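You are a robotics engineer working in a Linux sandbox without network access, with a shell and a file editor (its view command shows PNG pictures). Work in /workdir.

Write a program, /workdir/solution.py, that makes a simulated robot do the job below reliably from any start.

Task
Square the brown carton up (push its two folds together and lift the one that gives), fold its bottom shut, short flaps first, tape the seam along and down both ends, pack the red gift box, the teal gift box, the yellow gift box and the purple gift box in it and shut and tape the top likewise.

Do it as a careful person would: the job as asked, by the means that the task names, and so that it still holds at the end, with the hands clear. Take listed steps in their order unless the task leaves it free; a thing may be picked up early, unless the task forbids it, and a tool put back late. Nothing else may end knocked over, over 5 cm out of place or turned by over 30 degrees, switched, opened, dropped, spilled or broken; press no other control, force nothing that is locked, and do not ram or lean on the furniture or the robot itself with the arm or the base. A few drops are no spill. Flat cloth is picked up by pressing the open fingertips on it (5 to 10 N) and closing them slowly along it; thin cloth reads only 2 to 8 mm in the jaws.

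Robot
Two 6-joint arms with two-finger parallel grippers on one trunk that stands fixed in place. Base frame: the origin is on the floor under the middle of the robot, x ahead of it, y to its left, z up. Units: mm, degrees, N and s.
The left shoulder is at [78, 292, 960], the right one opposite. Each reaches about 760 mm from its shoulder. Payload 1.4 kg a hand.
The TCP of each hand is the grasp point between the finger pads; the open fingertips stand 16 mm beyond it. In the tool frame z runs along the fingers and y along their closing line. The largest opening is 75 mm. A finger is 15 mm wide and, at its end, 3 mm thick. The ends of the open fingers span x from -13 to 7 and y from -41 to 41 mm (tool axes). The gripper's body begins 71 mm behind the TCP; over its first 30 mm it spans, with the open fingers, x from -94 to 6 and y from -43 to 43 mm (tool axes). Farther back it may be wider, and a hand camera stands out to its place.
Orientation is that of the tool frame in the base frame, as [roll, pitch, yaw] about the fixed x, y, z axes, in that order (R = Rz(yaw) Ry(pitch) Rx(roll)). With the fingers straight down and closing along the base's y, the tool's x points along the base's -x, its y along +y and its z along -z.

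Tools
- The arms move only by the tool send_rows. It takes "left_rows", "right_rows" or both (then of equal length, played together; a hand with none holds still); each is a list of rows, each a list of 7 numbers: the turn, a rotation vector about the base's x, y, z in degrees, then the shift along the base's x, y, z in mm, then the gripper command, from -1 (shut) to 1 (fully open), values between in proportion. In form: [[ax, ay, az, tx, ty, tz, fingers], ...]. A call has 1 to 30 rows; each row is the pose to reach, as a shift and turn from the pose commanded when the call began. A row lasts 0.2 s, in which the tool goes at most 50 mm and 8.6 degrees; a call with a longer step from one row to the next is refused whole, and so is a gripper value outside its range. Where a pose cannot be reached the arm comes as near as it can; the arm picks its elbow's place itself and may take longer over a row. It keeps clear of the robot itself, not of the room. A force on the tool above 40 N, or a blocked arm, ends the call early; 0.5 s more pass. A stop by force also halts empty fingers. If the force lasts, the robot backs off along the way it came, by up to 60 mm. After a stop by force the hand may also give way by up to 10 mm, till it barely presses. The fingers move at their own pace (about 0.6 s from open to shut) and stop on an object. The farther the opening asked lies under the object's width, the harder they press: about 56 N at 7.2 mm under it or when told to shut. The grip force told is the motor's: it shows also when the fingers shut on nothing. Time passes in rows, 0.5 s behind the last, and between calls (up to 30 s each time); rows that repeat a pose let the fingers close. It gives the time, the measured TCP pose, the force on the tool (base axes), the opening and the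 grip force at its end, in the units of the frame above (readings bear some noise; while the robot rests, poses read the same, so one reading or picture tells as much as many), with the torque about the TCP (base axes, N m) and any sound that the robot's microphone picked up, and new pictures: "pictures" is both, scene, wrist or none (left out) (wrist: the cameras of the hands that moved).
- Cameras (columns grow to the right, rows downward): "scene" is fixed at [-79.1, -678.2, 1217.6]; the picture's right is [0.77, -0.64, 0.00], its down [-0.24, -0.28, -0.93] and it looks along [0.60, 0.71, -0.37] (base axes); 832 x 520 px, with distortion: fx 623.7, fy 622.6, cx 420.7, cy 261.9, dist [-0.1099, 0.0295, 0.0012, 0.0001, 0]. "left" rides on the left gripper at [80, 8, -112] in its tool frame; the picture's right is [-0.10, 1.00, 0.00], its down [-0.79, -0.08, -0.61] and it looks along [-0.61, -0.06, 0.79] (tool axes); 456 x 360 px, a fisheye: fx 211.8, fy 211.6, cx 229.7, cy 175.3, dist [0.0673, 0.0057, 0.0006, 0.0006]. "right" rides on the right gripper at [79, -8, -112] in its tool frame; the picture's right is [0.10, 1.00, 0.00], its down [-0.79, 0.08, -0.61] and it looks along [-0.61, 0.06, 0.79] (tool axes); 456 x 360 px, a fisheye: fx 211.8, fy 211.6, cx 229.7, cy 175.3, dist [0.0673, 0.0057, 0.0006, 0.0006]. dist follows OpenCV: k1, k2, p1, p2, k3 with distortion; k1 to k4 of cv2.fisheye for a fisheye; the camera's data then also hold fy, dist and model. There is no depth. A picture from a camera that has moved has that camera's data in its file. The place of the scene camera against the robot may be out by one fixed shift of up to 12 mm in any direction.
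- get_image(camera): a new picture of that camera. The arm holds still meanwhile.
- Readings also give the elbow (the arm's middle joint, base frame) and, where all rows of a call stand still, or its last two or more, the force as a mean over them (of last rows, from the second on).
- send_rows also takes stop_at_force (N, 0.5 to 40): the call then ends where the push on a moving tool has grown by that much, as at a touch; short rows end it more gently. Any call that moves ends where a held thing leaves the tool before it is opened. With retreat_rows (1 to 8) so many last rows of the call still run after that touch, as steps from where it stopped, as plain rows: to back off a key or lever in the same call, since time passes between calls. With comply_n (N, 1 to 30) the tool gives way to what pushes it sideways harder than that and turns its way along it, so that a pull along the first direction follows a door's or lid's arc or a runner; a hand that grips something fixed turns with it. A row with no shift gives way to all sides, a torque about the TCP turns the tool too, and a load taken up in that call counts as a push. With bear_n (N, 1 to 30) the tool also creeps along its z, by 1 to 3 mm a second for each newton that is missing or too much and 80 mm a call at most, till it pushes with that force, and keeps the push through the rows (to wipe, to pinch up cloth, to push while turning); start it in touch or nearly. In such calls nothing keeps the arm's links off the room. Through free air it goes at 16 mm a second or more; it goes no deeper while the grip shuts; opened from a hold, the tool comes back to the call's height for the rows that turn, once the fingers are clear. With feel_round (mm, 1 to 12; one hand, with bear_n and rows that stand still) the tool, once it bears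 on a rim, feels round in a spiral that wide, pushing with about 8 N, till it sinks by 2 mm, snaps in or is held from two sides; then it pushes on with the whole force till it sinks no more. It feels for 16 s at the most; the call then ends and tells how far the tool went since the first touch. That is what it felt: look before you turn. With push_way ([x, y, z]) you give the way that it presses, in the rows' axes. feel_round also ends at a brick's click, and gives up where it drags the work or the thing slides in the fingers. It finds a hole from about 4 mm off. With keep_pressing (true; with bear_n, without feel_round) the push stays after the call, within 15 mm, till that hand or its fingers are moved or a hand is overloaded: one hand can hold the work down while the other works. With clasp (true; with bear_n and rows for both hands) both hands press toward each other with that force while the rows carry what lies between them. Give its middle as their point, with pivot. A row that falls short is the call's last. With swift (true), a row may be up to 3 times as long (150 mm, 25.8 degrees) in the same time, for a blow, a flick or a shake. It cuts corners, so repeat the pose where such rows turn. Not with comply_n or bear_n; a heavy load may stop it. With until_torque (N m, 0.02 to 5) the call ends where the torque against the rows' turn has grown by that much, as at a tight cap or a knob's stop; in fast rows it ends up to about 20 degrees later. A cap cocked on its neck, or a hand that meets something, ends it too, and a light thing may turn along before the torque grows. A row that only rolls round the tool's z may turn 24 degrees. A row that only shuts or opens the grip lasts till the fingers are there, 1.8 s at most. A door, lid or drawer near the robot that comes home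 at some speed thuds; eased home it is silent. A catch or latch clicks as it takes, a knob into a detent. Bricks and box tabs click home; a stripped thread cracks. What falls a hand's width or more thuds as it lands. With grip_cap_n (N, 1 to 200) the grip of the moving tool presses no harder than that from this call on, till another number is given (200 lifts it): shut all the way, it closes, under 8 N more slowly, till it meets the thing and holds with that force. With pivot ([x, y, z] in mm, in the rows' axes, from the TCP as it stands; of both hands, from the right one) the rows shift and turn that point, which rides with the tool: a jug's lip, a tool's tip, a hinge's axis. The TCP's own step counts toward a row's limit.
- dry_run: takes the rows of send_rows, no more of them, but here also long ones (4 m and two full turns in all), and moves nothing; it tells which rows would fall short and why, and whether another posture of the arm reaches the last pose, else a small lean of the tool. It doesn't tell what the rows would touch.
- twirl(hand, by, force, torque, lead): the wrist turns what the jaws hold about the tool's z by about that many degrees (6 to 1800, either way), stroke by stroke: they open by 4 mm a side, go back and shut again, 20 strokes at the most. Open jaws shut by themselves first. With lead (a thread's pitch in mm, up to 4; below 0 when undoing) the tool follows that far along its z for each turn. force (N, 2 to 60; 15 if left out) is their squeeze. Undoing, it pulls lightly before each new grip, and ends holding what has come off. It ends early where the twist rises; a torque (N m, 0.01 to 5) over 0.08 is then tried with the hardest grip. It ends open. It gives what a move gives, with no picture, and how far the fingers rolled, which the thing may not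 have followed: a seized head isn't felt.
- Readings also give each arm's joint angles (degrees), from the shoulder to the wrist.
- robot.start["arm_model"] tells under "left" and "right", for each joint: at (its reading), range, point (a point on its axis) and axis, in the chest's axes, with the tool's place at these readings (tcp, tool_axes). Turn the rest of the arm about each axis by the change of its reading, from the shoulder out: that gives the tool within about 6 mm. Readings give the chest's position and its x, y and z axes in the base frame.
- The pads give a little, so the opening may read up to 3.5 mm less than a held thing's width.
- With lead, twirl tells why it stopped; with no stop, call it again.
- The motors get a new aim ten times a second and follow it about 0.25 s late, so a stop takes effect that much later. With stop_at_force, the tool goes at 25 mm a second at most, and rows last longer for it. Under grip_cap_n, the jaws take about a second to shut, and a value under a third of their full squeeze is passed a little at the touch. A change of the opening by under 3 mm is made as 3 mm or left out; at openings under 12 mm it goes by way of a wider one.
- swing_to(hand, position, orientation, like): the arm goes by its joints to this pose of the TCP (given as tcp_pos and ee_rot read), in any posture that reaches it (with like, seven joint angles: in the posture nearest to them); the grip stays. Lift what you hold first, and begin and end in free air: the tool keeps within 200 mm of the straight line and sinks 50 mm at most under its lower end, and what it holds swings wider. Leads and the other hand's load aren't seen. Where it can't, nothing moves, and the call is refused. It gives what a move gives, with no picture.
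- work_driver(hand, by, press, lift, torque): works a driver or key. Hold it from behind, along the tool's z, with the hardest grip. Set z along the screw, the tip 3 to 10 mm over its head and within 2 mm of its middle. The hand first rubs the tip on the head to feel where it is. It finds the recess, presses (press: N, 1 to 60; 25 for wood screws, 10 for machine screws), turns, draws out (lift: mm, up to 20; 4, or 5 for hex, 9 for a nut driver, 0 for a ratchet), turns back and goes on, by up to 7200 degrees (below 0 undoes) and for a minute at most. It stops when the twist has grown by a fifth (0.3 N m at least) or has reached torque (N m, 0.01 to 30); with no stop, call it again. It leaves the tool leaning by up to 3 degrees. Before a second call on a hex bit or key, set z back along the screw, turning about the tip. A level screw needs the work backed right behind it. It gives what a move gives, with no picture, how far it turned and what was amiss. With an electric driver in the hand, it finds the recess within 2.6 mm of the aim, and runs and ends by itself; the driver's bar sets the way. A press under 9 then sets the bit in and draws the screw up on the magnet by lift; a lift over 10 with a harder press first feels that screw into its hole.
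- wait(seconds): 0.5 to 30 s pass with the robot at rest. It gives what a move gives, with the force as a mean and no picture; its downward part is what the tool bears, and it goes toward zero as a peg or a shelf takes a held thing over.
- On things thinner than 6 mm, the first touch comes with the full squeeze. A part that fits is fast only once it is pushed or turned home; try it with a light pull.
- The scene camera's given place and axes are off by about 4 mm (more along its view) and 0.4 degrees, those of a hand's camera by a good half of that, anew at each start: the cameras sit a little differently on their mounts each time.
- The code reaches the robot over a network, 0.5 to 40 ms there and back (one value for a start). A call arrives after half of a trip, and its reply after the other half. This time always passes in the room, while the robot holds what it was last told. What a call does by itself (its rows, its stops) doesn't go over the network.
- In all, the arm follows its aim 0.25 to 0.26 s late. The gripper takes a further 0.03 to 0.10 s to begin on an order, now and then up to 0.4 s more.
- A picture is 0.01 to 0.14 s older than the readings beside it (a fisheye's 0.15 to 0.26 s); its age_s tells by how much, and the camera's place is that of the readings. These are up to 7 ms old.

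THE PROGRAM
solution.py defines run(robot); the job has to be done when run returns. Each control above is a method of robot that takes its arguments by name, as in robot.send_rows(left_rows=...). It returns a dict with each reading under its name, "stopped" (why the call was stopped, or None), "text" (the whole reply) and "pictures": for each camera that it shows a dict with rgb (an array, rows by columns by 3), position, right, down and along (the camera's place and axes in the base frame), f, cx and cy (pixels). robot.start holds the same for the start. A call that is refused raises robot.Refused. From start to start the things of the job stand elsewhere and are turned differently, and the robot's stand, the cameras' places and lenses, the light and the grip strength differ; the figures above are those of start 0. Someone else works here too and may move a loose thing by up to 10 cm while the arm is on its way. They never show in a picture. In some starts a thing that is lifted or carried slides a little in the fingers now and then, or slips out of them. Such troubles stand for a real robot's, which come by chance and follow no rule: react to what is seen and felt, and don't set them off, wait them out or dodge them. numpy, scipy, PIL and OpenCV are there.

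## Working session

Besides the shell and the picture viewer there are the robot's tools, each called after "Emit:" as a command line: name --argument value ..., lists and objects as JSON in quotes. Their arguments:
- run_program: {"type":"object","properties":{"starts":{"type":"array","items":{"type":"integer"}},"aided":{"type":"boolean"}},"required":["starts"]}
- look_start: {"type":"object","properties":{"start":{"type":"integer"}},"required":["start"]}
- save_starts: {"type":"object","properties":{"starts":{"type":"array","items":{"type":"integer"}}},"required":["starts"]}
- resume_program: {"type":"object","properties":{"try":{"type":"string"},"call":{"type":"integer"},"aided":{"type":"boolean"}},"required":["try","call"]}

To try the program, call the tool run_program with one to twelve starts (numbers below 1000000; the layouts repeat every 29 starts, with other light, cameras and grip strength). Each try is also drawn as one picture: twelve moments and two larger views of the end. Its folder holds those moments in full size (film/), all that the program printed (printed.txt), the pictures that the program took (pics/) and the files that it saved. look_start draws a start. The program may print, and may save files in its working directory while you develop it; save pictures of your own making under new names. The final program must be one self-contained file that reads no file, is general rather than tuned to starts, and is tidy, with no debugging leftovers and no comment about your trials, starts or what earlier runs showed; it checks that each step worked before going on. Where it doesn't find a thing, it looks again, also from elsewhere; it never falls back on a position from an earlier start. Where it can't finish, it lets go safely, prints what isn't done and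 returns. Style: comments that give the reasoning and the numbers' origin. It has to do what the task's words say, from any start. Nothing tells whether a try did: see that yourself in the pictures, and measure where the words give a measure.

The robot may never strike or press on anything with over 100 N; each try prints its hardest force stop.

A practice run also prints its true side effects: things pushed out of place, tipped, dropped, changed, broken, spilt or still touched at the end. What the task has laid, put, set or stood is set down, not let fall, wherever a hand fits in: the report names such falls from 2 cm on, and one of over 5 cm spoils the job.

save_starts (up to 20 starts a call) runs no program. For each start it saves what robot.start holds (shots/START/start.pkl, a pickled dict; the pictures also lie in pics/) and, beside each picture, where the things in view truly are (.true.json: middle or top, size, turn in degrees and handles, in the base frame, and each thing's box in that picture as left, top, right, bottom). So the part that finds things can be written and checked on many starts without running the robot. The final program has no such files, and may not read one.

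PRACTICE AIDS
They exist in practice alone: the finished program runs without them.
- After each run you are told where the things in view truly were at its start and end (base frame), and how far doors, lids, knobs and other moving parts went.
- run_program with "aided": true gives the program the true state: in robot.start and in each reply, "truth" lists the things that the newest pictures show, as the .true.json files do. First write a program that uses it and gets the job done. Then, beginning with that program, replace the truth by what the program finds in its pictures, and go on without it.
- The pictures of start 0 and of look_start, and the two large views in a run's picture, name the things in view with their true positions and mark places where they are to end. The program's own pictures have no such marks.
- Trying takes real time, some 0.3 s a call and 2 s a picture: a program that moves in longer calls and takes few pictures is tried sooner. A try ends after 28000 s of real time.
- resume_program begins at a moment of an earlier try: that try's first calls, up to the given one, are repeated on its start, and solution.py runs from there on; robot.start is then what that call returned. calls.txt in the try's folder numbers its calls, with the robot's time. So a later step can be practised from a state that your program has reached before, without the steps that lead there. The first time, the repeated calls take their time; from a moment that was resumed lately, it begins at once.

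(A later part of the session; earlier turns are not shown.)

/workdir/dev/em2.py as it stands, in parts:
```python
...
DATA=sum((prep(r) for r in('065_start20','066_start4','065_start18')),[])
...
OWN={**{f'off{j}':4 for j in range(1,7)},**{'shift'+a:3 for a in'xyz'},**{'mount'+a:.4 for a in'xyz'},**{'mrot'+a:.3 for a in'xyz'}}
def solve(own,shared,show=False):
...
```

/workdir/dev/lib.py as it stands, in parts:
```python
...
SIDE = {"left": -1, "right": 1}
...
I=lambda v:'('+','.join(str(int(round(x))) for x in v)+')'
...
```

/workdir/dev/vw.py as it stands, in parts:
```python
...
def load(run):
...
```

```bash
cd /workdir && cat dev/harness.py dev/build.py dev/vw.py dev/wide.py dev/em.py dev/em2.py dev/em3.py dev/s.sh
```

```text
# ================================================================ DEV HARNESS
import pickle,sys
np.set_printoptions(precision=1,suppress=True,linewidth=220)
_out=None; CALL=[0]; JOB=[None]
I=lambda v:'('+','.join(str(int(round(x))) for x in v)+')'
def _f(a):
    if isinstance(a,(float,np.floating)): return f'{a:.1f}'
    if isinstance(a,(tuple,list)) and not hasattr(a,'_fields'): return '['+' '.join(x if isinstance(x,str) else f'{x:.2f}'.rstrip('0').rstrip('.') if isinstance(x,float) else _f(x) for x in a)+']'
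    return str(a)
def note(*a):
    global _out
    if _out is None: _out=open('say.txt','w')
    print(*map(_f,a),file=_out,flush=True)
TRUTH={}
def _truth(r):
    for t in r.get('truth',[]): TRUTH[t['name']]=dict(t,call=CALL[0])
def _log(s):
    CALL[0]+=1; r=s.reply; b=JOB[0].box if JOB[0] else None; _truth(r)
    if not hasattr(s,'_last'): s._last={}
    out=[]
    for h in SIDE:
        w=s.way[h]
        if s._last.get(h) is w and norm(s._last[h+'p']-s.at(h))<2: continue
        s._last[h]=w; s._last[h+'p']=s.at(h); L=(lambda v:v@b.axes) if b else (lambda v:v)
        out.append(f"{h[0]}{I(b.local(s.at(h)) if b else s.at(h))} e{I(L(s.at(h)-w.at))} F{I(L(s.push(h)))} o{s.width(h):.0f}")
    note(CALL[0],f"{r['clock']:.0f}s",*out,r['stopped'] or '',r.get('heard',''))
Arms.log=_log
def state(r):
    T={t['name']:t for t in r.get('truth',[])}; out=[]
    for n,t in T.items():
        if 'now' in t and (abs(t['now'])>1.5) and not any(k in n for k in('back wall','left wall')): out.append(''.join(w[0] for w in n.split()[2:]).upper()+f"={t['now']:.0f}")
    if 'brown carton left wall' in T and 'brown carton right wall' in T:
        a,b=[np.array(T[f'brown carton {s} wall']['centre']) for s in('left','right')]; out.append(I((a+b)/2)+f'y{heading(b-a):.0f}')
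    if 'brown carton' in T: out.append(f"t{T['brown carton']['tilt']}")
    b=JOB[0].box if JOB[0] else None
    for n,t in T.items():
        if 'gift box' in n and b is not None and abs(b.local(np.array(t['centre']))[:2]/[115,80]).max()<1: out.append(n[0]+I(b.local(np.array(t['centre'])))+f"{wrap(t['yaw']-b.yaw,90):.0f}/{t['tilt']:.0f}")
    note('     ',*sorted(out))
class TruthEyes:
    def __init__(s,robot,arms):
        s.robot,s.arms=robot,arms; _truth(robot.start); s.gifts={}; s.boards=[]; s.gun=None; s.edge=300; s.card=[]
    def blocks(s,but=None): return list(s.boards.values())+s.card+[gift_block(g) for n,g in s.gifts.items() if n!=but]+(gun_blocks(s.gun) if s.gun else [])
    def gift_blocks(s): return [gift_block(g) for g in s.gifts.values()]
    def footprints(s): return list(s.boards.values())+s.card
    def peek(s,*cams):
        for c in cams or ('scene',):
            r=s.robot.get_image(camera=c); CALL[0]+=1; _truth(r)
        state(r)
    def layout20(s):
        s.edge=265; s.boards={'gift':Block((439,123,744),yawed(86),(200,200,8)),'tape':Block((460,-529,744),yawed(-10),(330,160,8))}
        s.gun=Place(np.array([460,-529,ON_BOARD])+yawed(-10)@[36.5,7.5,0],-10.)
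        s.gifts={c:Place(np.array([x,y,ON_BOARD]),a) for c,x,y,a in(('red',485,70,89),('teal',492,170,82),('yellow',385,77,84),('purple',393,177,91))}
        s.card=[Block((730,-130,860),yawed(10),(120,400,240))]
    def carton(s,guess):
        if FAKE: return guess
        n0=CALL[0]
        for c in ('scene','right','left'):
            s.peek(c)
            if all(TRUTH.get(f'brown carton {k} wall',{'call':-1})['call']>n0 for k in('left','right')): break
        T={n[13:]:t for n,t in TRUTH.items() if n.startswith('brown carton')}
        a,b=[np.array(T[f'{k} wall']['centre']) for k in('left','right')]; U=unit((b-a)*[1,1,0]); c=T['right wall']['now']
        return guess.but(centre=(a+b)/2,U=U,A=Z if guess.A[2]>.5 else np.cross(U,Z),corner=c+FLAT*(c<20))
def _key(r): return np.array([r['clock'],*r['right_tcp_pos'],*r['left_tcp_pos']])
def keep(job,tag=''):
    a={k:v for k,v in job.arms.__dict__.items() if k not in('robot','reply','_last')}; e={k:v for k,v in job.eyes.__dict__.items() if k not in('robot','arms')}
    j={k:v for k,v in job.__dict__.items() if k not in('arms','eyes')}
    job.arms.wait(.5); note('=== KEPT',tag,'at call',CALL[0])
    def enc(v):
        if isinstance(v,(Block,Carton)): return ('@',type(v).__name__,v.__dict__)
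        if hasattr(v,'_fields'): return ('@',type(v).__name__,[enc(x) for x in v])
        if isinstance(v,dict): return {k:enc(x) for k,x in v.items()}
        if isinstance(v,list): return [enc(x) for x in v]
        if type(v).__module__==enc.__module__ and hasattr(v,'__dict__'): return ('@',type(v).__name__,enc(v.__dict__))
        return v
    if not FAKE: pickle.dump((enc(a),enc(e),enc(j),CALL[0],TRUTH),open('/workdir/dev/st/'+'_'.join(map(str,_key(job.arms.reply))),'wb'))
def restore(job):
    def dec(v):
        if isinstance(v,tuple) and v and isinstance(v[0],str) and v[0]=='@':
            c=globals()[v[1]]
            if isinstance(v[2],list): return c(*map(dec,v[2]))
            o=c.__new__(c); o.__dict__.update(dec(v[2]))
            if c is Block: o.__init__(o.centre,o.axes,2*o.half)
            return o
        if isinstance(v,dict): return {k:dec(x) for k,x in v.items()}
        if isinstance(v,list): return [dec(x) for x in v]
        return v
    me=_key(job.arms.reply); d,f=min((abs(np.array(f.split('_'),float)-me).max(),f) for f in os.listdir('/workdir/dev/st'))
    assert d<2,'no state'
    a,e,j,CALL[0],T=pickle.load(open('/workdir/dev/st/'+f,'rb')); job.arms.__dict__.update(dec(a)); job.eyes.__dict__.update(dec(e)); job.__dict__.update(dec(j)); TRUTH.update(T); JOB[0]=job
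    if isinstance(job.eyes.boards,list): job.eyes.boards=dict(zip(('gift','tape'),job.eyes.boards))
FAKE=False
if 'Eyes' not in globals(): Eyes=TruthEyes
def start20(robot):
    job=Job(robot); JOB[0]=job; CALL[0]=18; cal=pickle.load(open('/workdir/dev/cal_20.pkl','rb')); job.eyes.layout20()
    for h in SIDE: job.arms.offset[h]=cal[h][:6]; job.arms.shift[h]=cal[h][12:15]
    job.arms.regain(); return job
def why(h,stops,R,point=TIP,opening=0):
    for k,s in enumerate(stops):
        q,m=inverse(h,s.at-s.turn@R@point,s.turn@R); b=body(h,q,opening)
        note('  ',k,I(s.at),I(q),f'm{m:.0f}',f'c{clearance(b[TIPS:],s.blocks):.0f}',f'n{clearance(b[FINGERS:],s.near):.0f}')
WHY=False
"build.py [final|dev] : concatenates src/*.py (and dev/harness.py + dev/exp.py) into solution.py"
import sys,glob,re
mode=sys.argv[1] if len(sys.argv)>1 else 'dev'
src='\n\n'.join(open(f).read() for f in sorted(glob.glob('/workdir/src/[a-z]_*.py')))
if mode=='final':
    src='\n'.join(l for l in src.split('\n') if not l.rstrip().endswith('# DEV'))
    open('/workdir/solution.py','w').write(src)
else:
    open('/workdir/dev/lib.py','w').write("import os\nos.environ['OMP_NUM_THREADS']=os.environ['OPENBLAS_NUM_THREADS']='1'\n"+src+'\n\n'+open('/workdir/dev/harness.py').read())
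    open('/workdir/solution.py','w').write(open('/workdir/dev/lib.py').read()+'\n\n'+open('/workdir/dev/exp.py').read())
"experiment: error model from wide surveys, with true object poses"
from lib import *
import lib,glob
lib._out=sys.stdout
def truth_of(L):
    T={}
    for r in L:
        for t in r.get('truth') or []: T[t['name']]=t
    return T
def flat_truth(T):
    C={n[13:]:np.array(t['centre'],float) for n,t in T.items() if n.startswith('brown carton ') and 'centre' in t}
    f=Carton.lying(0,0,0,FLAT).panels(); key={'left':(SHORT,-1),'right':(SHORT,1),'back':(LONG,1),'front':(LONG,-1)}
    A=[];B=[]
    for n,c in C.items():
        w=n.split(); A.append(f[(0 if w[1]=='wall' else 1 if w[1]=='bottom' else -1,*key[w[0]])].centre); B.append(c)
    A,B=np.array(A),np.array(B); r=least_squares(lambda p:((A@yawed(p[2]).T+[p[0],p[1],0])-B)[:,:2].ravel(),[450,-100,-80])
    return r.x,np.abs(r.fun).max(),(A-B)[:,2]
def shapes():
    return dict(flat=lambda x,y,a:Carton.lying(x,y,a,FLAT).blocks(),gift=lambda x,y,a:[gift_block(Place(np.array([x,y,ON_BOARD]),a))],
      gb=lambda x,y,a:[Block((x,y,TABLE+4),yawed(a),(200,200,8))],tb=lambda x,y,a:[Block((x,y,TABLE+4),yawed(a),(160,330,8))])
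def things_of(T):
    S=shapes(); P=lambda n:(*T[n]['centre'][:2],T[n]['yaw'])
    return [Thing(S['flat'],'brown',flat_truth(T)[0],(.3,.3,.1)),Thing(S['gb'],'brown',P('gift board'),(.3,.3,.3)),Thing(S['tb'],'brown',P('tape board'),(.3,.3,.3))]+[Thing(S['gift'],g,P(g+' gift box'),(.3,.3,.3)) for g in GIFTS]
def tool(r,h): return np.array(r[h+'_tcp_pos']),Rotation.from_euler('xyz',r[h+'_ee_rot'],degrees=True).as_matrix()
def load(run):
    L=pickle.load(open(glob.glob(f'/workdir/runs/{run}/log.pkl')[0],'rb')); V=[]; rays={c:coarse_rays(p) for c,p in L[0]['pictures'].items()}
    mount={}
    for h in SIDE: p,R=tool(L[0],h); c,A=told_pose(L[0]['pictures'][h]); mount[h]=((c-p)@R,R.T@A)
    G=np.array([(x,y,TABLE) for x in range(450,800,12) for y in range(-600,380,12)])
    for r in L:
        for c,p in r['pictures'].items():
            q={h:inverse(h,*tool(r,h))[0] for h in SIDE}; v=View(c,p,q)
            if c in SIDE: R=v.axes@mount[c][1].T; q[c]=inverse(c,v.position-R@mount[c][0],R)[0]
            v.mask(rays[c],np.vstack([body(h,q[h],75)+[0,0,0,3] for h in SIDE])); uv=v.project(G); t=sample(p['rgb'],uv[None])[0].astype(float); ok=(sample(v.usable,uv[None])[0]>.5)&(np.ptp(t,axis=1)<.3*t.mean(1))&(t.mean(1)>60)
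            v.tab=np.median(t[ok],0) if ok.sum()>30 else None; v.sent=r.get('sent'); V.append(v)
    for v in V:
        m=np.median([u.tab for u in V if u.name==v.name and u.tab is not None],0); v.balance(m)
    return L,V,mount
def draw(V,edges,things,name='z.png',cols=4,k=1):
    ims=[]
    for v in V:
        im=cv2.resize(np.clip(v.image*165*(.6+.4*v.usable[...,None]),0,255).astype(np.uint8),None,fx=k,fy=k,interpolation=cv2.INTER_CUBIC)
        for t in things:
            b=t.blocks(); i,l,_,_=outline(v,b,[x for u in things if u is not t for x in u.blocks()])
            if len(i):
                for u in v.project(placed(b,i,l)): cv2.circle(im,tuple(((u+.5)*k-.5).round().astype(int)),1,(255,0,255),-1)
        for e in edges:
            if e.view is v:
                for u in e.found: cv2.circle(im,tuple(((u+.5)*k-.5).round().astype(int)),1,(0,255,0),-1)
        ims.append(cv2.resize(im,(int(456*k),int(360*k))))
    while len(ims)%cols: ims.append(ims[0]*0)
    cv2.imwrite('/workdir/dev/'+name,np.vstack([np.hstack(ims[j:j+cols]) for j in range(0,len(ims),cols)])[...,::-1])
if __name__=='__main__':
  import time
  for run in sys.argv[1:]:
    L,V,mount=load(run); T=truth_of(L); print(run,flat_truth(T)[:2]); things=things_of(T); W=[v for v in V if v.name in SIDE]; rows=[]; E=[]
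    for t in things: t.spread=(0,0,0)
    for v in W:
        p0,A0=v.position.copy(),v.axes.copy(); x=np.zeros(6); tcp,R=forward(v.name,v.joints[v.name])
        def aim(_): D=turn(x[:3]); v.position=tcp+D@(p0-tcp)+x[3:]; v.axes=D@A0
        O=[(t,*outline(v,t.blocks(),[])) for t in things]; Pi=[];Po=[];Cc=[]
        best=(-1e9,)
        for a in np.arange(-7.5,7.6,1.5):
          for b in np.arange(-7.5,7.6,1.5):
            for c in np.arange(-7.5,7.6,1.5):
              x[:3]=a,b,c; aim(0); sc=0
              for t,i,l,_,n in O[:1]+O[3:]:
                if len(i):
                  if not hasattr(t,'P') or t.Pv is not v: t.P=placed(t.blocks(),i,l); t.Pv=v
                  uv=v.project(np.stack([t.P-7*n,t.P+7*n])); s=sample(v.colour(t.colour),uv); sc+=((s[0]-s[1])*sample(v.usable,uv).min(0)).sum()
              if sc>best[0]: best=(sc,a,b,c)
        x[:3]=best[1:]; aim(0); e,m=refine([v],things,also=[(x,(10,10,10,20,20,20))],aim=aim); m=np.concatenate(m); E+=e
        print(v.name[0],I(v.joints[v.name]),x.round(1),'tool',(x[:3]@R).round(1),len(m),np.median(abs(m)).round(2))
        rows.append((v.name,v.joints[v.name],v.sent,x.copy(),[(placed(k.thing.blocks(),k.index,k.local),k.found,k.normal) for k in e],{k:u for k,u in v.lens.items() if k!='rgb'}))
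    pickle.dump((rows,mount),open(f'/workdir/dev/obs_{run}.pkl','wb')); draw(W[2::3],E,things)
from lib import *
rng=np.random.default_rng(1)
CAM={h:np.array([80,-8*SIDE[h],-112.]) for h in SIDE}; LOOK=unit([-.61,0,.79])
SAFE=ROOM+[Block((700,0,740),np.eye(3),(1000,3000,200)),Block((800,-130,860),np.eye(3),(330,700,260))]
out={}
for h in SIDE:
    q=rng.uniform(LOW+8,HIGH-8,(1500000,6)); q[:,0]=rng.uniform(-35,65,len(q)); q[:,1]=rng.uniform(-20,75,len(q)); q[:,2]=rng.uniform(25,130,len(q))
    p,R=forward(h,q); c=p+R@CAM[h]; d=R@LOOK; hit=c+d*((745-c[:,2])/d[:,2])[:,None]; t=p+R@TIP
    ok=(d[:,2]<-.45)&(norm(hit[:,:2]-[490,-90 if h=='left' else -170])<170)&(t[:,2]>870)&(t[:,2]<1040)&(t[:,0]>250)&(c[:,2]>930)
    q=q[ok]; b=body(h,q,75); other=body(OTHER[h],inverse(OTHER[h],ASIDE[OTHER[h]].at-DOWN@TIP,DOWN)[0],75)
    q=q[(clearance(b,SAFE)>25)]; q=q[:3000]; q=q[gap(body(h,q,75),other)>50]; print(len(q),q.min(0),q.max(0))
    z=(q-q.mean(0))/q.std(0); sel=[0]
    for _ in range(17): sel.append(np.min([norm(z-z[i]) for i in sel],0).argmax())
    order=[sel[0]]; rest=sel[1:]
    while rest: k=min(rest,key=lambda i:abs(q[i]-q[order[-1]]).max()); order.append(k); rest.remove(k)
    out[h]=q[order].round().astype(int).tolist(); print(out[h])
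open('exp.py','w').write(f'''VIEWS={out}
SAFE=ROOM+[Block((700,0,740),np.eye(3),(1000,3000,200)),Block((800,-130,860),np.eye(3),(330,700,260))]
def run(robot):
    job=Job(robot); a=job.arms; log=[dict(robot.start)]
    for h in SIDE:
        for k,q in enumerate(VIEWS[h]):
            g={{h:Way(*forward(h,np.array(q,float)),75,point=ZERO)}}
            if k==0: g[OTHER[h]]=ASIDE[OTHER[h]]
            try: a.travel(g,SAFE)
            except Trouble as e: note(e); continue
            r=robot.get_image(camera=h); log.append(dict(a.reply,hand=h,pictures=r['pictures'],truth=r.get('truth'),sent=a.sent[h]))
    pickle.dump(log,open('log.pkl','wb'))
''')
from lib import *
import itertools
def gravity(h,q):
    pts,ax,p,R=chain(h,q); m=[(3,(pts[1]+pts[2])/2,1.2),(3,pts[2],.0),(4,(pts[2]+pts[3])/2,1.),(5,pts[4],.5),(6,p+R@[-35,0,-110],.8)]
    m[0]=(2,*m[0][1:]); m[2]=(3,*m[2][1:]); tau=np.zeros(6)
    for j in range(6):
        for k,c,w in m:
            if k>j: tau[j]+=ax[j]@np.cross(c-pts[j],-Z*w*9.81)/1000
    return tau
PARTS={'off':(6,4.),'shift':(3,10.),'mount':(3,2.),'mrot':(3,.4),'sag':(6,1.),'sign':(6,.5),'gain':(6,1.),'base':(3,1.),'lag':(6,1.),'tool':(3,5.),'cyc':(12,1.),'dir':(6,.5)}
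def pose(h,row,P,mount):
    q=row[1]; g=row[-1]; dq=P['off']+P['sag']*g/[1,5,3,.7,.5,.2]+P['sign']*np.tanh(g/.05)+P['gain']*(q-[20,20,90,40,90,0])/60+P['cyc'][:6]*sind(q)+P['cyc'][6:]*cosd(q)
    if row[2] is not None: dq=dq+P['lag']*(row[2]-q)+P['dir']*row[-2]
    p,R=forward(h,q+dq); B=turn(P['base']); p=shoulder(h)+B@(p-shoulder(h))+P['shift']; R=B@R; p=p+R@P['tool']
    return p,R,p+R@(mount[h][0]+P['mount']),R@mount[h][1]@turn(P['mrot'])
def fit(h,rows,mount,use):
    def un(x):
        P={k:np.zeros(n) for k,(n,s) in PARTS.items()}; i=0
        for k in use: n,s=PARTS[k]; P[k]=x[i:i+n]*s; i+=n
        return P
    def res(x,rows=rows):
        P=un(x); out=[]
        for r in rows:
            _,_,c,A=pose(h,r,P,mount); W,f,n=r[4]; out.append(((to_pixels(r[5],(W-c)@A)-f)*n).sum(1))
        return np.concatenate(out)
    x=np.zeros(sum(PARTS[k][0] for k in use))
    for sc in (30,5,1.5,.7,.7):
        r0=res(x); J=np.array([(res(x+.01*e)-r0)/.01 for e in np.eye(len(x))]).T; s=np.zeros(len(x))
        for _ in range(6): w=J.T/(1+((r0+J@s)/sc)**2)/4; s=-np.linalg.solve(w@J+np.eye(len(x)),w@r0+x)
        x=x+s
    return un(x),res(x)
if __name__=='__main__':
  for run in ('065_start20','066_start4','065_start18'):
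    rows,mount=pickle.load(open(f'obs_{run}.pkl','rb'))
    for h in SIDE:
        R=[r for r in rows if r[0]==h]; D=[np.zeros(6)]+[np.sign(b[1]-a[1]) for a,b in zip(R,R[1:])]
        R=[(*r[:4],tuple(np.vstack([e[k] for e in r[4]]) for k in range(3)),r[5],d,gravity(h,r[1])) for r,d in zip(R,D)]
        b=['off','shift','mount','mrot']; print(run,h)
        for use in (['off','mount','mrot'],b,*[b+[k] for k in ('sag','sign','gain','base','lag','cyc','dir')],list(PARTS)):
            P,r=fit(h,R,mount,use); e=np.array([pose(h,w,P,mount)[0]-forward(h,w[1])[0]-w[3][3:] for w in R])
            print(f'  {use[-1]:6s} {np.median(abs(r)):.3f} tcp',np.median(norm(e-np.median(e,0))).round(1),*([(k,P[k].round(2).tolist()) for k in use] if use==b else [P[use[-1]].round(2).tolist()]))
from lib import *
from em import gravity
# linearise: residual vs twist of the tool; candidate features give twists
def prep(run):
    rows,mount=pickle.load(open(f'obs_{run}.pkl','rb')); out=[]
    for h in SIDE:
        R=[r for r in rows if r[0]==h]; D=[np.zeros(6)]+[np.sign(b[1]-a[1]) for a,b in zip(R,R[1:])]; V=[]
        for r,d in zip(R,D):
            if r[2] is None: continue
            q=r[1]; p,Rt=forward(h,q); W,f,n=(np.vstack([e[k] for e in r[4]]) for k in range(3))
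            def res(x): T=turn(x[:3]); c=p+T@Rt@mount[h][0]+x[3:]; return ((to_pixels(r[5],(W-c)@(T@Rt@mount[h][1]))-f)*n).sum(1)
            r0=res(r[3]); J=np.array([(res(r[3]+.01*e)-r0)/.01 for e in np.eye(6)]).T; H=(J.T/(1+(r0/.6)**2))@J/4
            H=np.linalg.inv(np.linalg.inv(H)+np.diag([.05]*3+[.5]*3)**2)
            V.append(dict(h=h,q=q,x=r[3],H=H,d=d,lag=r[2]-q,g=gravity(h,q),cam=Rt@mount[h][0],Rc=Rt@mount[h][1]))
        out.append(V)
    return out
DATA=sum((prep(r) for r in('065_start20','066_start4','065_start18')),[])
def feats(v):
    h,q,g=v['h'],v['q'],v['g']; pts,ax,p,R=chain(h,q); F={}
    rot=lambda a,c:np.r_[a,np.cross(np.radians(a),p-c)]; tr=lambda a:np.r_[0,0,0,a]; Jq=[rot(ax[j],pts[j]) for j in range(6)]; B=yawed(SIDE[h]*q[0]); s=SIDE[h]
    for j in range(6):
        F[f'off{j+1}']=Jq[j]; F[f'sag{j+1}']=Jq[j]*g[j]; F[f'sign{j+1}']=Jq[j]*np.tanh(g[j]/.03); F[f'dir{j+1}']=Jq[j]*v['d'][j]; F[f'lag{j+1}']=Jq[j]*v['lag'][j]
        F[f'gain{j+1}']=Jq[j]*(q[j]-[20,20,90,40,90,0][j])/60; F[f'sin{j+1}']=Jq[j]*sind(q[j]); F[f'cos{j+1}']=Jq[j]*cosd(q[j])
    for i,a in enumerate('xyz'):
        e=np.eye(3)[i]; m=[1,s,1][i]; mr=[s,1,s][i]
        F['shift'+a]=tr(e*5); F['mount'+a]=tr(R@e*5); F['mrot'+a]=rot(v['Rc']@e,p+v['cam']); F['base'+a]=rot(e*mr,shoulder(h)); F['s1'+a]=tr(B@e*m*5); F['r1'+a]=rot(B@e*mr,shoulder(h))
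        for k,nm in((2,'up'),(3,'fore'),(4,'wr')): M=B@about(1,q[1:k].sum()); F[nm+a]=tr(M@e*m*5); F['r'+nm+a]=rot(M@e*mr,pts[k])
    return F
for V in DATA:
    for v in V: v['F']=feats(v)
OWN={**{f'off{j}':4 for j in range(1,7)},**{'shift'+a:3 for a in'xyz'},**{'mount'+a:.4 for a in'xyz'},**{'mrot'+a:.3 for a in'xyz'}}
def solve(own,shared,show=False):
    no,ns=len(own),len(shared); N=no*len(DATA)+ns; A=np.diag(np.r_[np.tile([1/s**2 for s in own.values()],len(DATA)),np.full(ns,.25)]); b=np.zeros(N); Ms=[]
    for k,V in enumerate(DATA):
        for v in V:
            M=np.zeros((6,N)); M[:,k*no:k*no+no]=np.array([v['F'][n] for n in own]).T
            if ns: M[:,-ns:]=np.array([v['F'][n] for n in shared]).T
            A+=M.T@v['H']@M; b+=M.T@v['H']@v['x']; Ms.append((M,v))
    x=np.linalg.solve(A,b); c=np.array([(M@x-v['x'])@v['H']@(M@x-v['x']) for M,v in Ms]); e=np.array([M@x-v['x'] for M,v in Ms])
    if show: print('chi',c.mean().round(1),'rot',np.median(norm(e[:,:3])).round(2),'tcp',np.percentile(norm(e[:,3:]),[50,90]),dict(zip(shared,x[N-ns:].round(3).tolist())))
    return c.mean(),x
if __name__=='__main__':
    own,sh=dict(OWN),[]; solve(own,sh,1); names=list(DATA[0][0]['F'])
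    for _ in range(16):
        c0=solve(own,sh)[0]
        o=sorted([((solve(own,sh+[n])[0]-c0),n,'shared') for n in names if n not in sh and n not in own]+[((solve({**own,n:.5},sh)[0]-c0)/1.6,n,'own') for n in names if n not in own])
        print([(round(a,1),n,k[0]) for a,n,k in o[:4]]); _,n,k=o[0]
        if k=='own': own[n]=.5
        else: sh.append(n)
    c,x=solve(own,sh,1); np.set_printoptions(precision=2); print(list(own)); print(x[:len(own)*6].reshape(6,-1))
from em2 import *
for V in DATA:
    for v in V:
        F=v['F']; p,R=forward(v['h'],v['q']); s=SIDE[v['h']]; d=p-shoulder(v['h'])
        for j in range(1,7): F[f'tr{j}']=F[f'off{j}']*[0,0,0,1,1,1]
        for i,a in enumerate('xyz'):
            F['ro'+a]=np.r_[np.eye(3)[i]*[s,1,s],0,0,0]
            for k,b in enumerate('xyz'): F[f'd{a}/{b}']=np.r_[0,0,0,np.eye(3)[i]*d[k]/100*[1,s,1][i]*[1,s,1][k]]
names=list(DATA[0][0]['F']); own=dict(OWN); sh=['sag2','sag3','sag4','sag5','sign5','lag1']; solve(own,sh,1)
for _ in range(4):
        c0=solve(own,sh)[0]
        o=sorted([((solve(own,sh+[n])[0]-c0),n,'shared') for n in names if n not in sh and n not in own]+[((solve({**own,n:.5},sh)[0]-c0)/1.6,n,'own') for n in names if n not in own])
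        print([(round(float(a),1),n,k[0]) for a,n,k in o[:6]]); _,n,k=o[0]
        if k=='own': own[n]=.5
        else: sh.append(n)
solve(own,sh,1)
own=dict(OWN,basex=.5,basey=.6)
for sh in (['basey'],['basey','sag2','sag4','sag5'],['basey','sag2','sag4','sign5'],['basey','sag2','sag3','sag4','sag5','sag6','sign4','sign5','sign6'],['basey','sag2','sag4','sign5','lag1'],['basey','sag2','sag4','sign5']+[f'lag{j}' for j in range(1,7)]): solve(own,sh,1)
cat $(ls -d /workdir/runs/* | tail -1)/say.txt | sed -E 's/ ?[A-Z]{3}=-?0\.[0-9]//g; s/ ?(BW|LW)=[0-9.]+//g' | uniq
```

```bash
cd /workdir/dev && cat > /tmp/a.py <<'E'
import pickle,numpy as np,cv2
L=pickle.load(open('/workdir/runs/065_start18/log.pkl','rb'))
print(L[0].keys()); print({k:(v if not hasattr(v,'shape') else v.shape) for k,v in L[0]['pictures']['right'].items()})
T={}
for r in L:
    for t in r.get('truth') or []: T[t['name']]=t
for n,t in T.items():
    if not n.startswith('brown carton '): print(n,{k:v for k,v in t.items() if k not in('name','box')})
ims=[r['pictures'][r['hand']]['rgb'] for r in L[1:]]
print(len(ims))
sel=ims[18::2][:9]
cv2.imwrite('z.png',np.vstack([np.hstack(sel[i:i+3]) for i in (0,3,6)])[...,::-1])
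E
python3 /tmp/a.py; cat exp.py | head -1 | cut -c1-1200
```

```text
dict_keys(['stopped', 'text', 'clock', 'left_tcp_pos', 'left_ee_rot', 'left_ft_force', 'left_torque', 'left_opening', 'left_grip_force', 'left_joint angles', 'left_elbow', 'right_tcp_pos', 'right_ee_rot', 'right_ft_force', 'right_torque', 'right_opening', 'right_grip_force', 'right_joint angles', 'right_elbow', 'chest position', 'chest axes', 'truth', 'pictures', 'arm_model'])
{'position': (3,), 'right': (3,), 'down': (3,), 'along': (3,), 'f': 211.8, 'cx': 229.7, 'cy': 175.3, 'fy': 211.6, 'dist': (4,), 'model': 'fisheye', 'age_s': 0.183, 'rgb': (360, 456, 3)}
red gift box {'centre': [557.0, 249.0, 786.0], 'size': [54.0, 54.0, 76.0], 'yaw': -100.0, 'tilt': 0, 'foot_top_z': [748.0, 824.0]}
teal gift box {'centre': [534.0, 152.0, 786.0], 'size': [54.0, 54.0, 76.0], 'yaw': -107.0, 'tilt': 0, 'foot_top_z': [748.0, 824.0]}
yellow gift box {'centre': [654.0, 226.0, 786.0], 'size': [54.0, 54.0, 76.0], 'yaw': -105.0, 'tilt': 0, 'foot_top_z': [748.0, 824.0]}
purple gift box {'centre': [631.0, 128.0, 786.0], 'size': [54.0, 54.0, 76.0], 'yaw': -98.0, 'tilt': 0, 'foot_top_z': [748.0, 824.0]}
gift board {'centre': [594.0, 189.0, 744.0], 'size': [200.0, 200.0, 8.0], 'yaw': -103.0, 'tilt': 0, 'foot_top_z': [740.0, 748.0]}
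brown carton {'centre': [512.0, -90.0, 742.0], 'size': [220.0, 101.0, 4.0], 'yaw': -83.0, 'tilt': 0, 'foot_top_z': [740.0, 743.0]}
red tape gun {'centre': [630.0, -431.0, 777.0], 'size': [307.0, 125.0, 58.0], 'yaw': 13.0, 'tilt': 0, 'foot_top_z': [748.0, 806.0], 'handles': [[542.0, -468.0, 777.0]]}
tape board {'centre': [632.0, -435.0, 744.0], 'size': [160.0, 330.0, 8.0], 'yaw': -77.0, 'tilt': 0, 'foot_top_z': [740.0, 748.0]}
36
VIEWS={'left': [[30, 17, 83, 55, 72, 104], [43, -16, 129, 26, 72, 101], [63, 29, 107, -8, 109, 108], [8, 25, 124, -25, 32, 104], [-2, 39, 91, 25, 17, 99], [-8, -6, 129, 34, 25, 82], [63, 43, 65, 79, 102, 16], [15, -13, 104, 78, 90, -38], [59, -18, 124, 50, 118, -30], [12, -14, 127, 21, 89, -105], [23, 27, 87, 29, 85, -105], [21, 37, 56, 79, 84, -107], [59, 22, 97, 50, 148, -105], [62, 71, 29, 71, 160, -98], [63, 20, 129, -25, 151, -102], [-9, 25, 124, 77, 19, -15], [-6, 62, 51, 77, 15, 70], [45, 68, 25, 59, 73, 87]], 'right': [[14, 25, 102, 41, 52, 97], [-20, 20, 130, 2, 15, 98], [-32, 44, 95, 23, 10, 104], [-35, 41, 74, 66, 24, 109], [14, 52, 50, 78, 71, 102], [61, 29, 66, 78, 110, 107], [51, -15, 129, 44, 115, 105], [23, -6, 96, 79, 74, 28], [-20, 31, 119, 79, 16, 0], [-23, 39, 64, 76, 72, -80], [-34, -11, 114, 64, 69, -109], [17, -1, 115, 39, 128, -99], [45, 42, 84, 36, 159, -99], [65, 35, 72, 79, 135, -95], [41, 71, 32, 79, 157, -89], [62, -3, 127, 79, 155, -61], [29, 13, 128, -7, 124, -110], [-25, -17, 129, 62, 35, 98]]}
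```

View /workdir/dev/z.png

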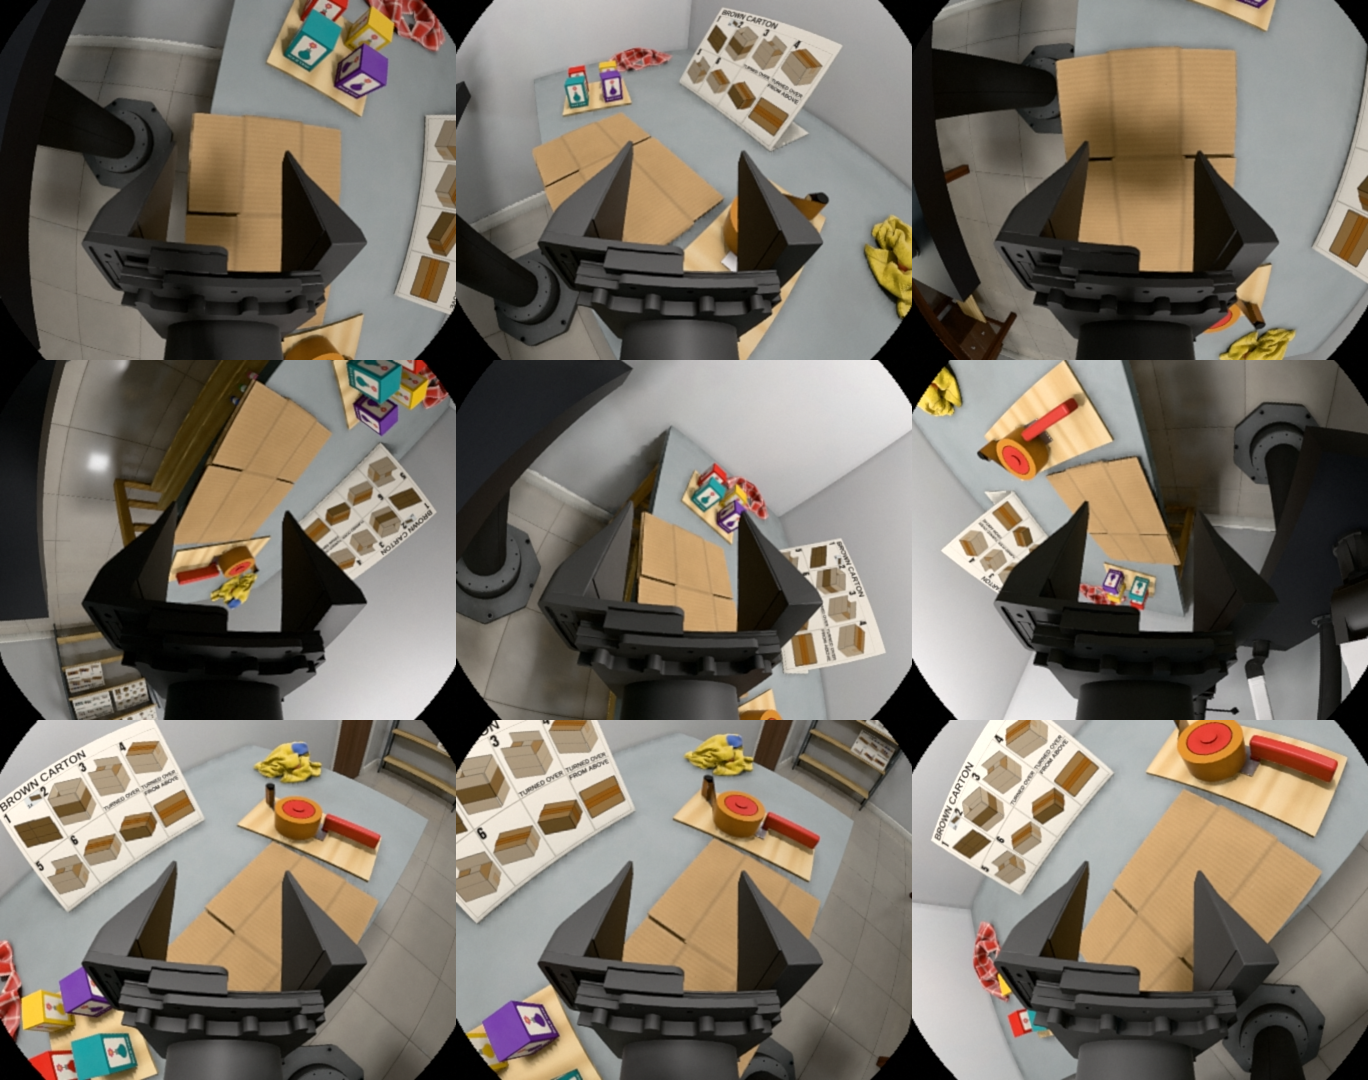

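```bash
cd /workdir/dev && cat > em4.py <<'E'
from em2 import *
for V in DATA:
    for v in V:
        F=v['F']; F['sagA']=F['sag2']+F['sag3']; F['sagB']=F['sag4']+F['sag5']+F['sag6']; F['signB']=F['sign4']+F['sign5']+F['sign6']; F['sign45']=F['sign4']+F['sign5']
        F['t1']=F['off1']*np.tanh(v['lag'][0]/.2); F['lagB']=F['lag4']+F['lag5']+F['lag6']; F['lagA']=F['lag2']+F['lag3']
own=dict(OWN,basex=.5,basey=.6)
for sh in (['basey','sag2','sag4','sign5','lag1'],['basey','sagA','sagB','signB','lag1'],['basey','sagA','sagB','sign45','t1'],['basey','sagA','sagB','sign5','t1','dir1'],['basey','sag2','sag3','sag4','sag5','sag6','sign4','sign5','sign6','t1','lagA','lagB']): c,x=solve(own,sh,1)
sh=['basey','sagA','sagB','sign45','t1']; c,x=solve(own,sh); np.set_printoptions(precision=2); print(list(own)); print(x[:len(own)*6].reshape(6,-1))
# greedy design
own2={**own,'off1':.8,'off2':.8,'off3':.8,'off4':3,'off5':1.5,'off6':3}
N=np.diag([.25]*3+[2]*3)**2
for hi,h in enumerate(SIDE):
    sets=[V for V in DATA if V[0]['h']==h]; keys=[tuple((v['q']/1).round()) for v in sets[0]]
    Hs=[];Ms=[]
    for v in sets[0]:
        Hk=[np.linalg.inv(np.linalg.inv(u['H'])+N) for V in sets for u in V if abs(u['q']-v['q']).max()<4]
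        Hs.append(np.linalg.inv(np.mean([np.linalg.inv(a) for a in Hk],0))); Ms.append(np.array([v['F'][n] for n in own2]).T)
    A=np.diag([1/s**2 for s in own2.values()]); sel=[]
    def crit(A): C=np.linalg.inv(A); return np.mean([np.trace((M@C@M.T)[3:,3:])+9*np.trace((M@C@M.T)[:3,:3]) for M in Ms])**.5
    for _ in range(10):
        k=min((k for k in range(len(Ms)) if k not in sel),key=lambda k:crit(A+Ms[k].T@Hs[k]@Ms[k])); sel.append(k); A=A+Ms[k].T@Hs[k]@Ms[k]; print(h,k,I(sets[0][k]['q']),crit(A).round(2))
E
python3 em4.py
```

```text
chi 8.9 rot 0.53 tcp [3.4 8. ] {'basey': -1.173, 'sag2': 0.063, 'sag4': 0.495, 'sign5': 0.245, 'lag1': -0.376}
chi 9.2 rot 0.53 tcp [3.5 8.1] {'basey': -1.168, 'sagA': 0.056, 'sagB': 0.231, 'signB': 0.127, 'lag1': -0.383}
chi 9.0 rot 0.51 tcp [3.4 7.9] {'basey': -1.18, 'sagA': 0.059, 'sagB': 0.242, 'sign45': 0.135, 't1': -0.152}
chi 8.7 rot 0.53 tcp [3.4 8.1] {'basey': -1.22, 'sagA': 0.057, 'sagB': 0.464, 'sign5': 0.16, 't1': -0.122, 'dir1': -0.046}
chi 8.5 rot 0.54 tcp [3.5 8.1] {'basey': -1.179, 'sag2': 0.06, 'sag3': 0.022, 'sag4': 0.36, 'sag5': 0.007, 'sag6': 1.068, 'sign4': 0.077, 'sign5': 0.225, 'sign6': -0.01, 't1': -0.163, 'lagA': -0.075, 'lagB': -0.086}
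['off1', 'off2', 'off3', 'off4', 'off5', 'off6', 'shiftx', 'shifty', 'shiftz', 'mountx', 'mounty', 'mountz', 'mrotx', 'mroty', 'mrotz', 'basex', 'basey']
[[-0.33  0.19 -0.21 -2.46 -1.49 -0.93 -2.34  0.01  0.01  0.01 -0.27 -0.59 -0.19  0.19  0.23 -0.25  0.1 ]
 [ 1.04 -0.41 -0.01  2.62  1.54 -4.25  2.21  0.15 -0.98  0.38  0.2  -0.71 -0.35  0.24  0.09 -0.22  0.63]
 [-0.16  0.52  0.12 -1.58 -0.45  0.91 -1.42 -0.13 -0.39  0.35  0.2  -0.25 -0.32 -0.14 -0.17 -0.42 -0.52]
 [-0.01 -0.21  0.29 -3.55 -0.69 -4.51 -2.64  0.19 -0.88  0.03  0.34  0.07 -0.01  0.24  0.05 -0.16 -0.04]
 [-0.86 -0.38 -0.2  -5.64 -1.25 -1.41 -5.44 -0.9   0.15  0.03 -0.22 -0.37 -0.13 -0.09  0.01 -0.66  0.44]
 [-0.    0.84  0.62  0.8   0.39  4.01  1.21 -0.16 -0.81 -0.52 -0.1   0.06  0.    0.23  0.24  0.29 -0.71]]
left 10 (23,26,88,28,85,-105) 8.41
left 16 (-6,62,51,77,15,69) 5.92
left 2 (63,28,107,-8,109,108) 4.5
left 8 (59,-18,124,50,118,-30) 3.96
left 3 (8,25,124,-25,33,104) 3.58
left 11 (21,37,56,79,84,-107) 3.27
left 13 (62,69,33,69,160,-99) 3.05
left 5 (-8,-5,128,34,25,81) 2.89
left 17 (45,71,19,62,73,87) 2.74
left 14 (62,20,129,-25,151,-102) 2.62
right 0 (14,25,102,41,52,97) 9.13
right 12 (45,41,85,36,159,-99) 6.04
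right 10 (-34,-11,114,65,69,-109) 4.72
right 13 (65,35,73,78,135,-95) 4.1
right 6 (51,-14,128,44,115,105) 3.64
right 2 (-32,44,94,25,10,102) 3.24
right 9 (-23,39,64,75,72,-80) 3.04
right 7 (23,-7,97,79,74,28) 2.89
right 3 (-35,42,73,67,23,108) 2.75
right 15 (62,-2,127,79,155,-61) 2.64
```

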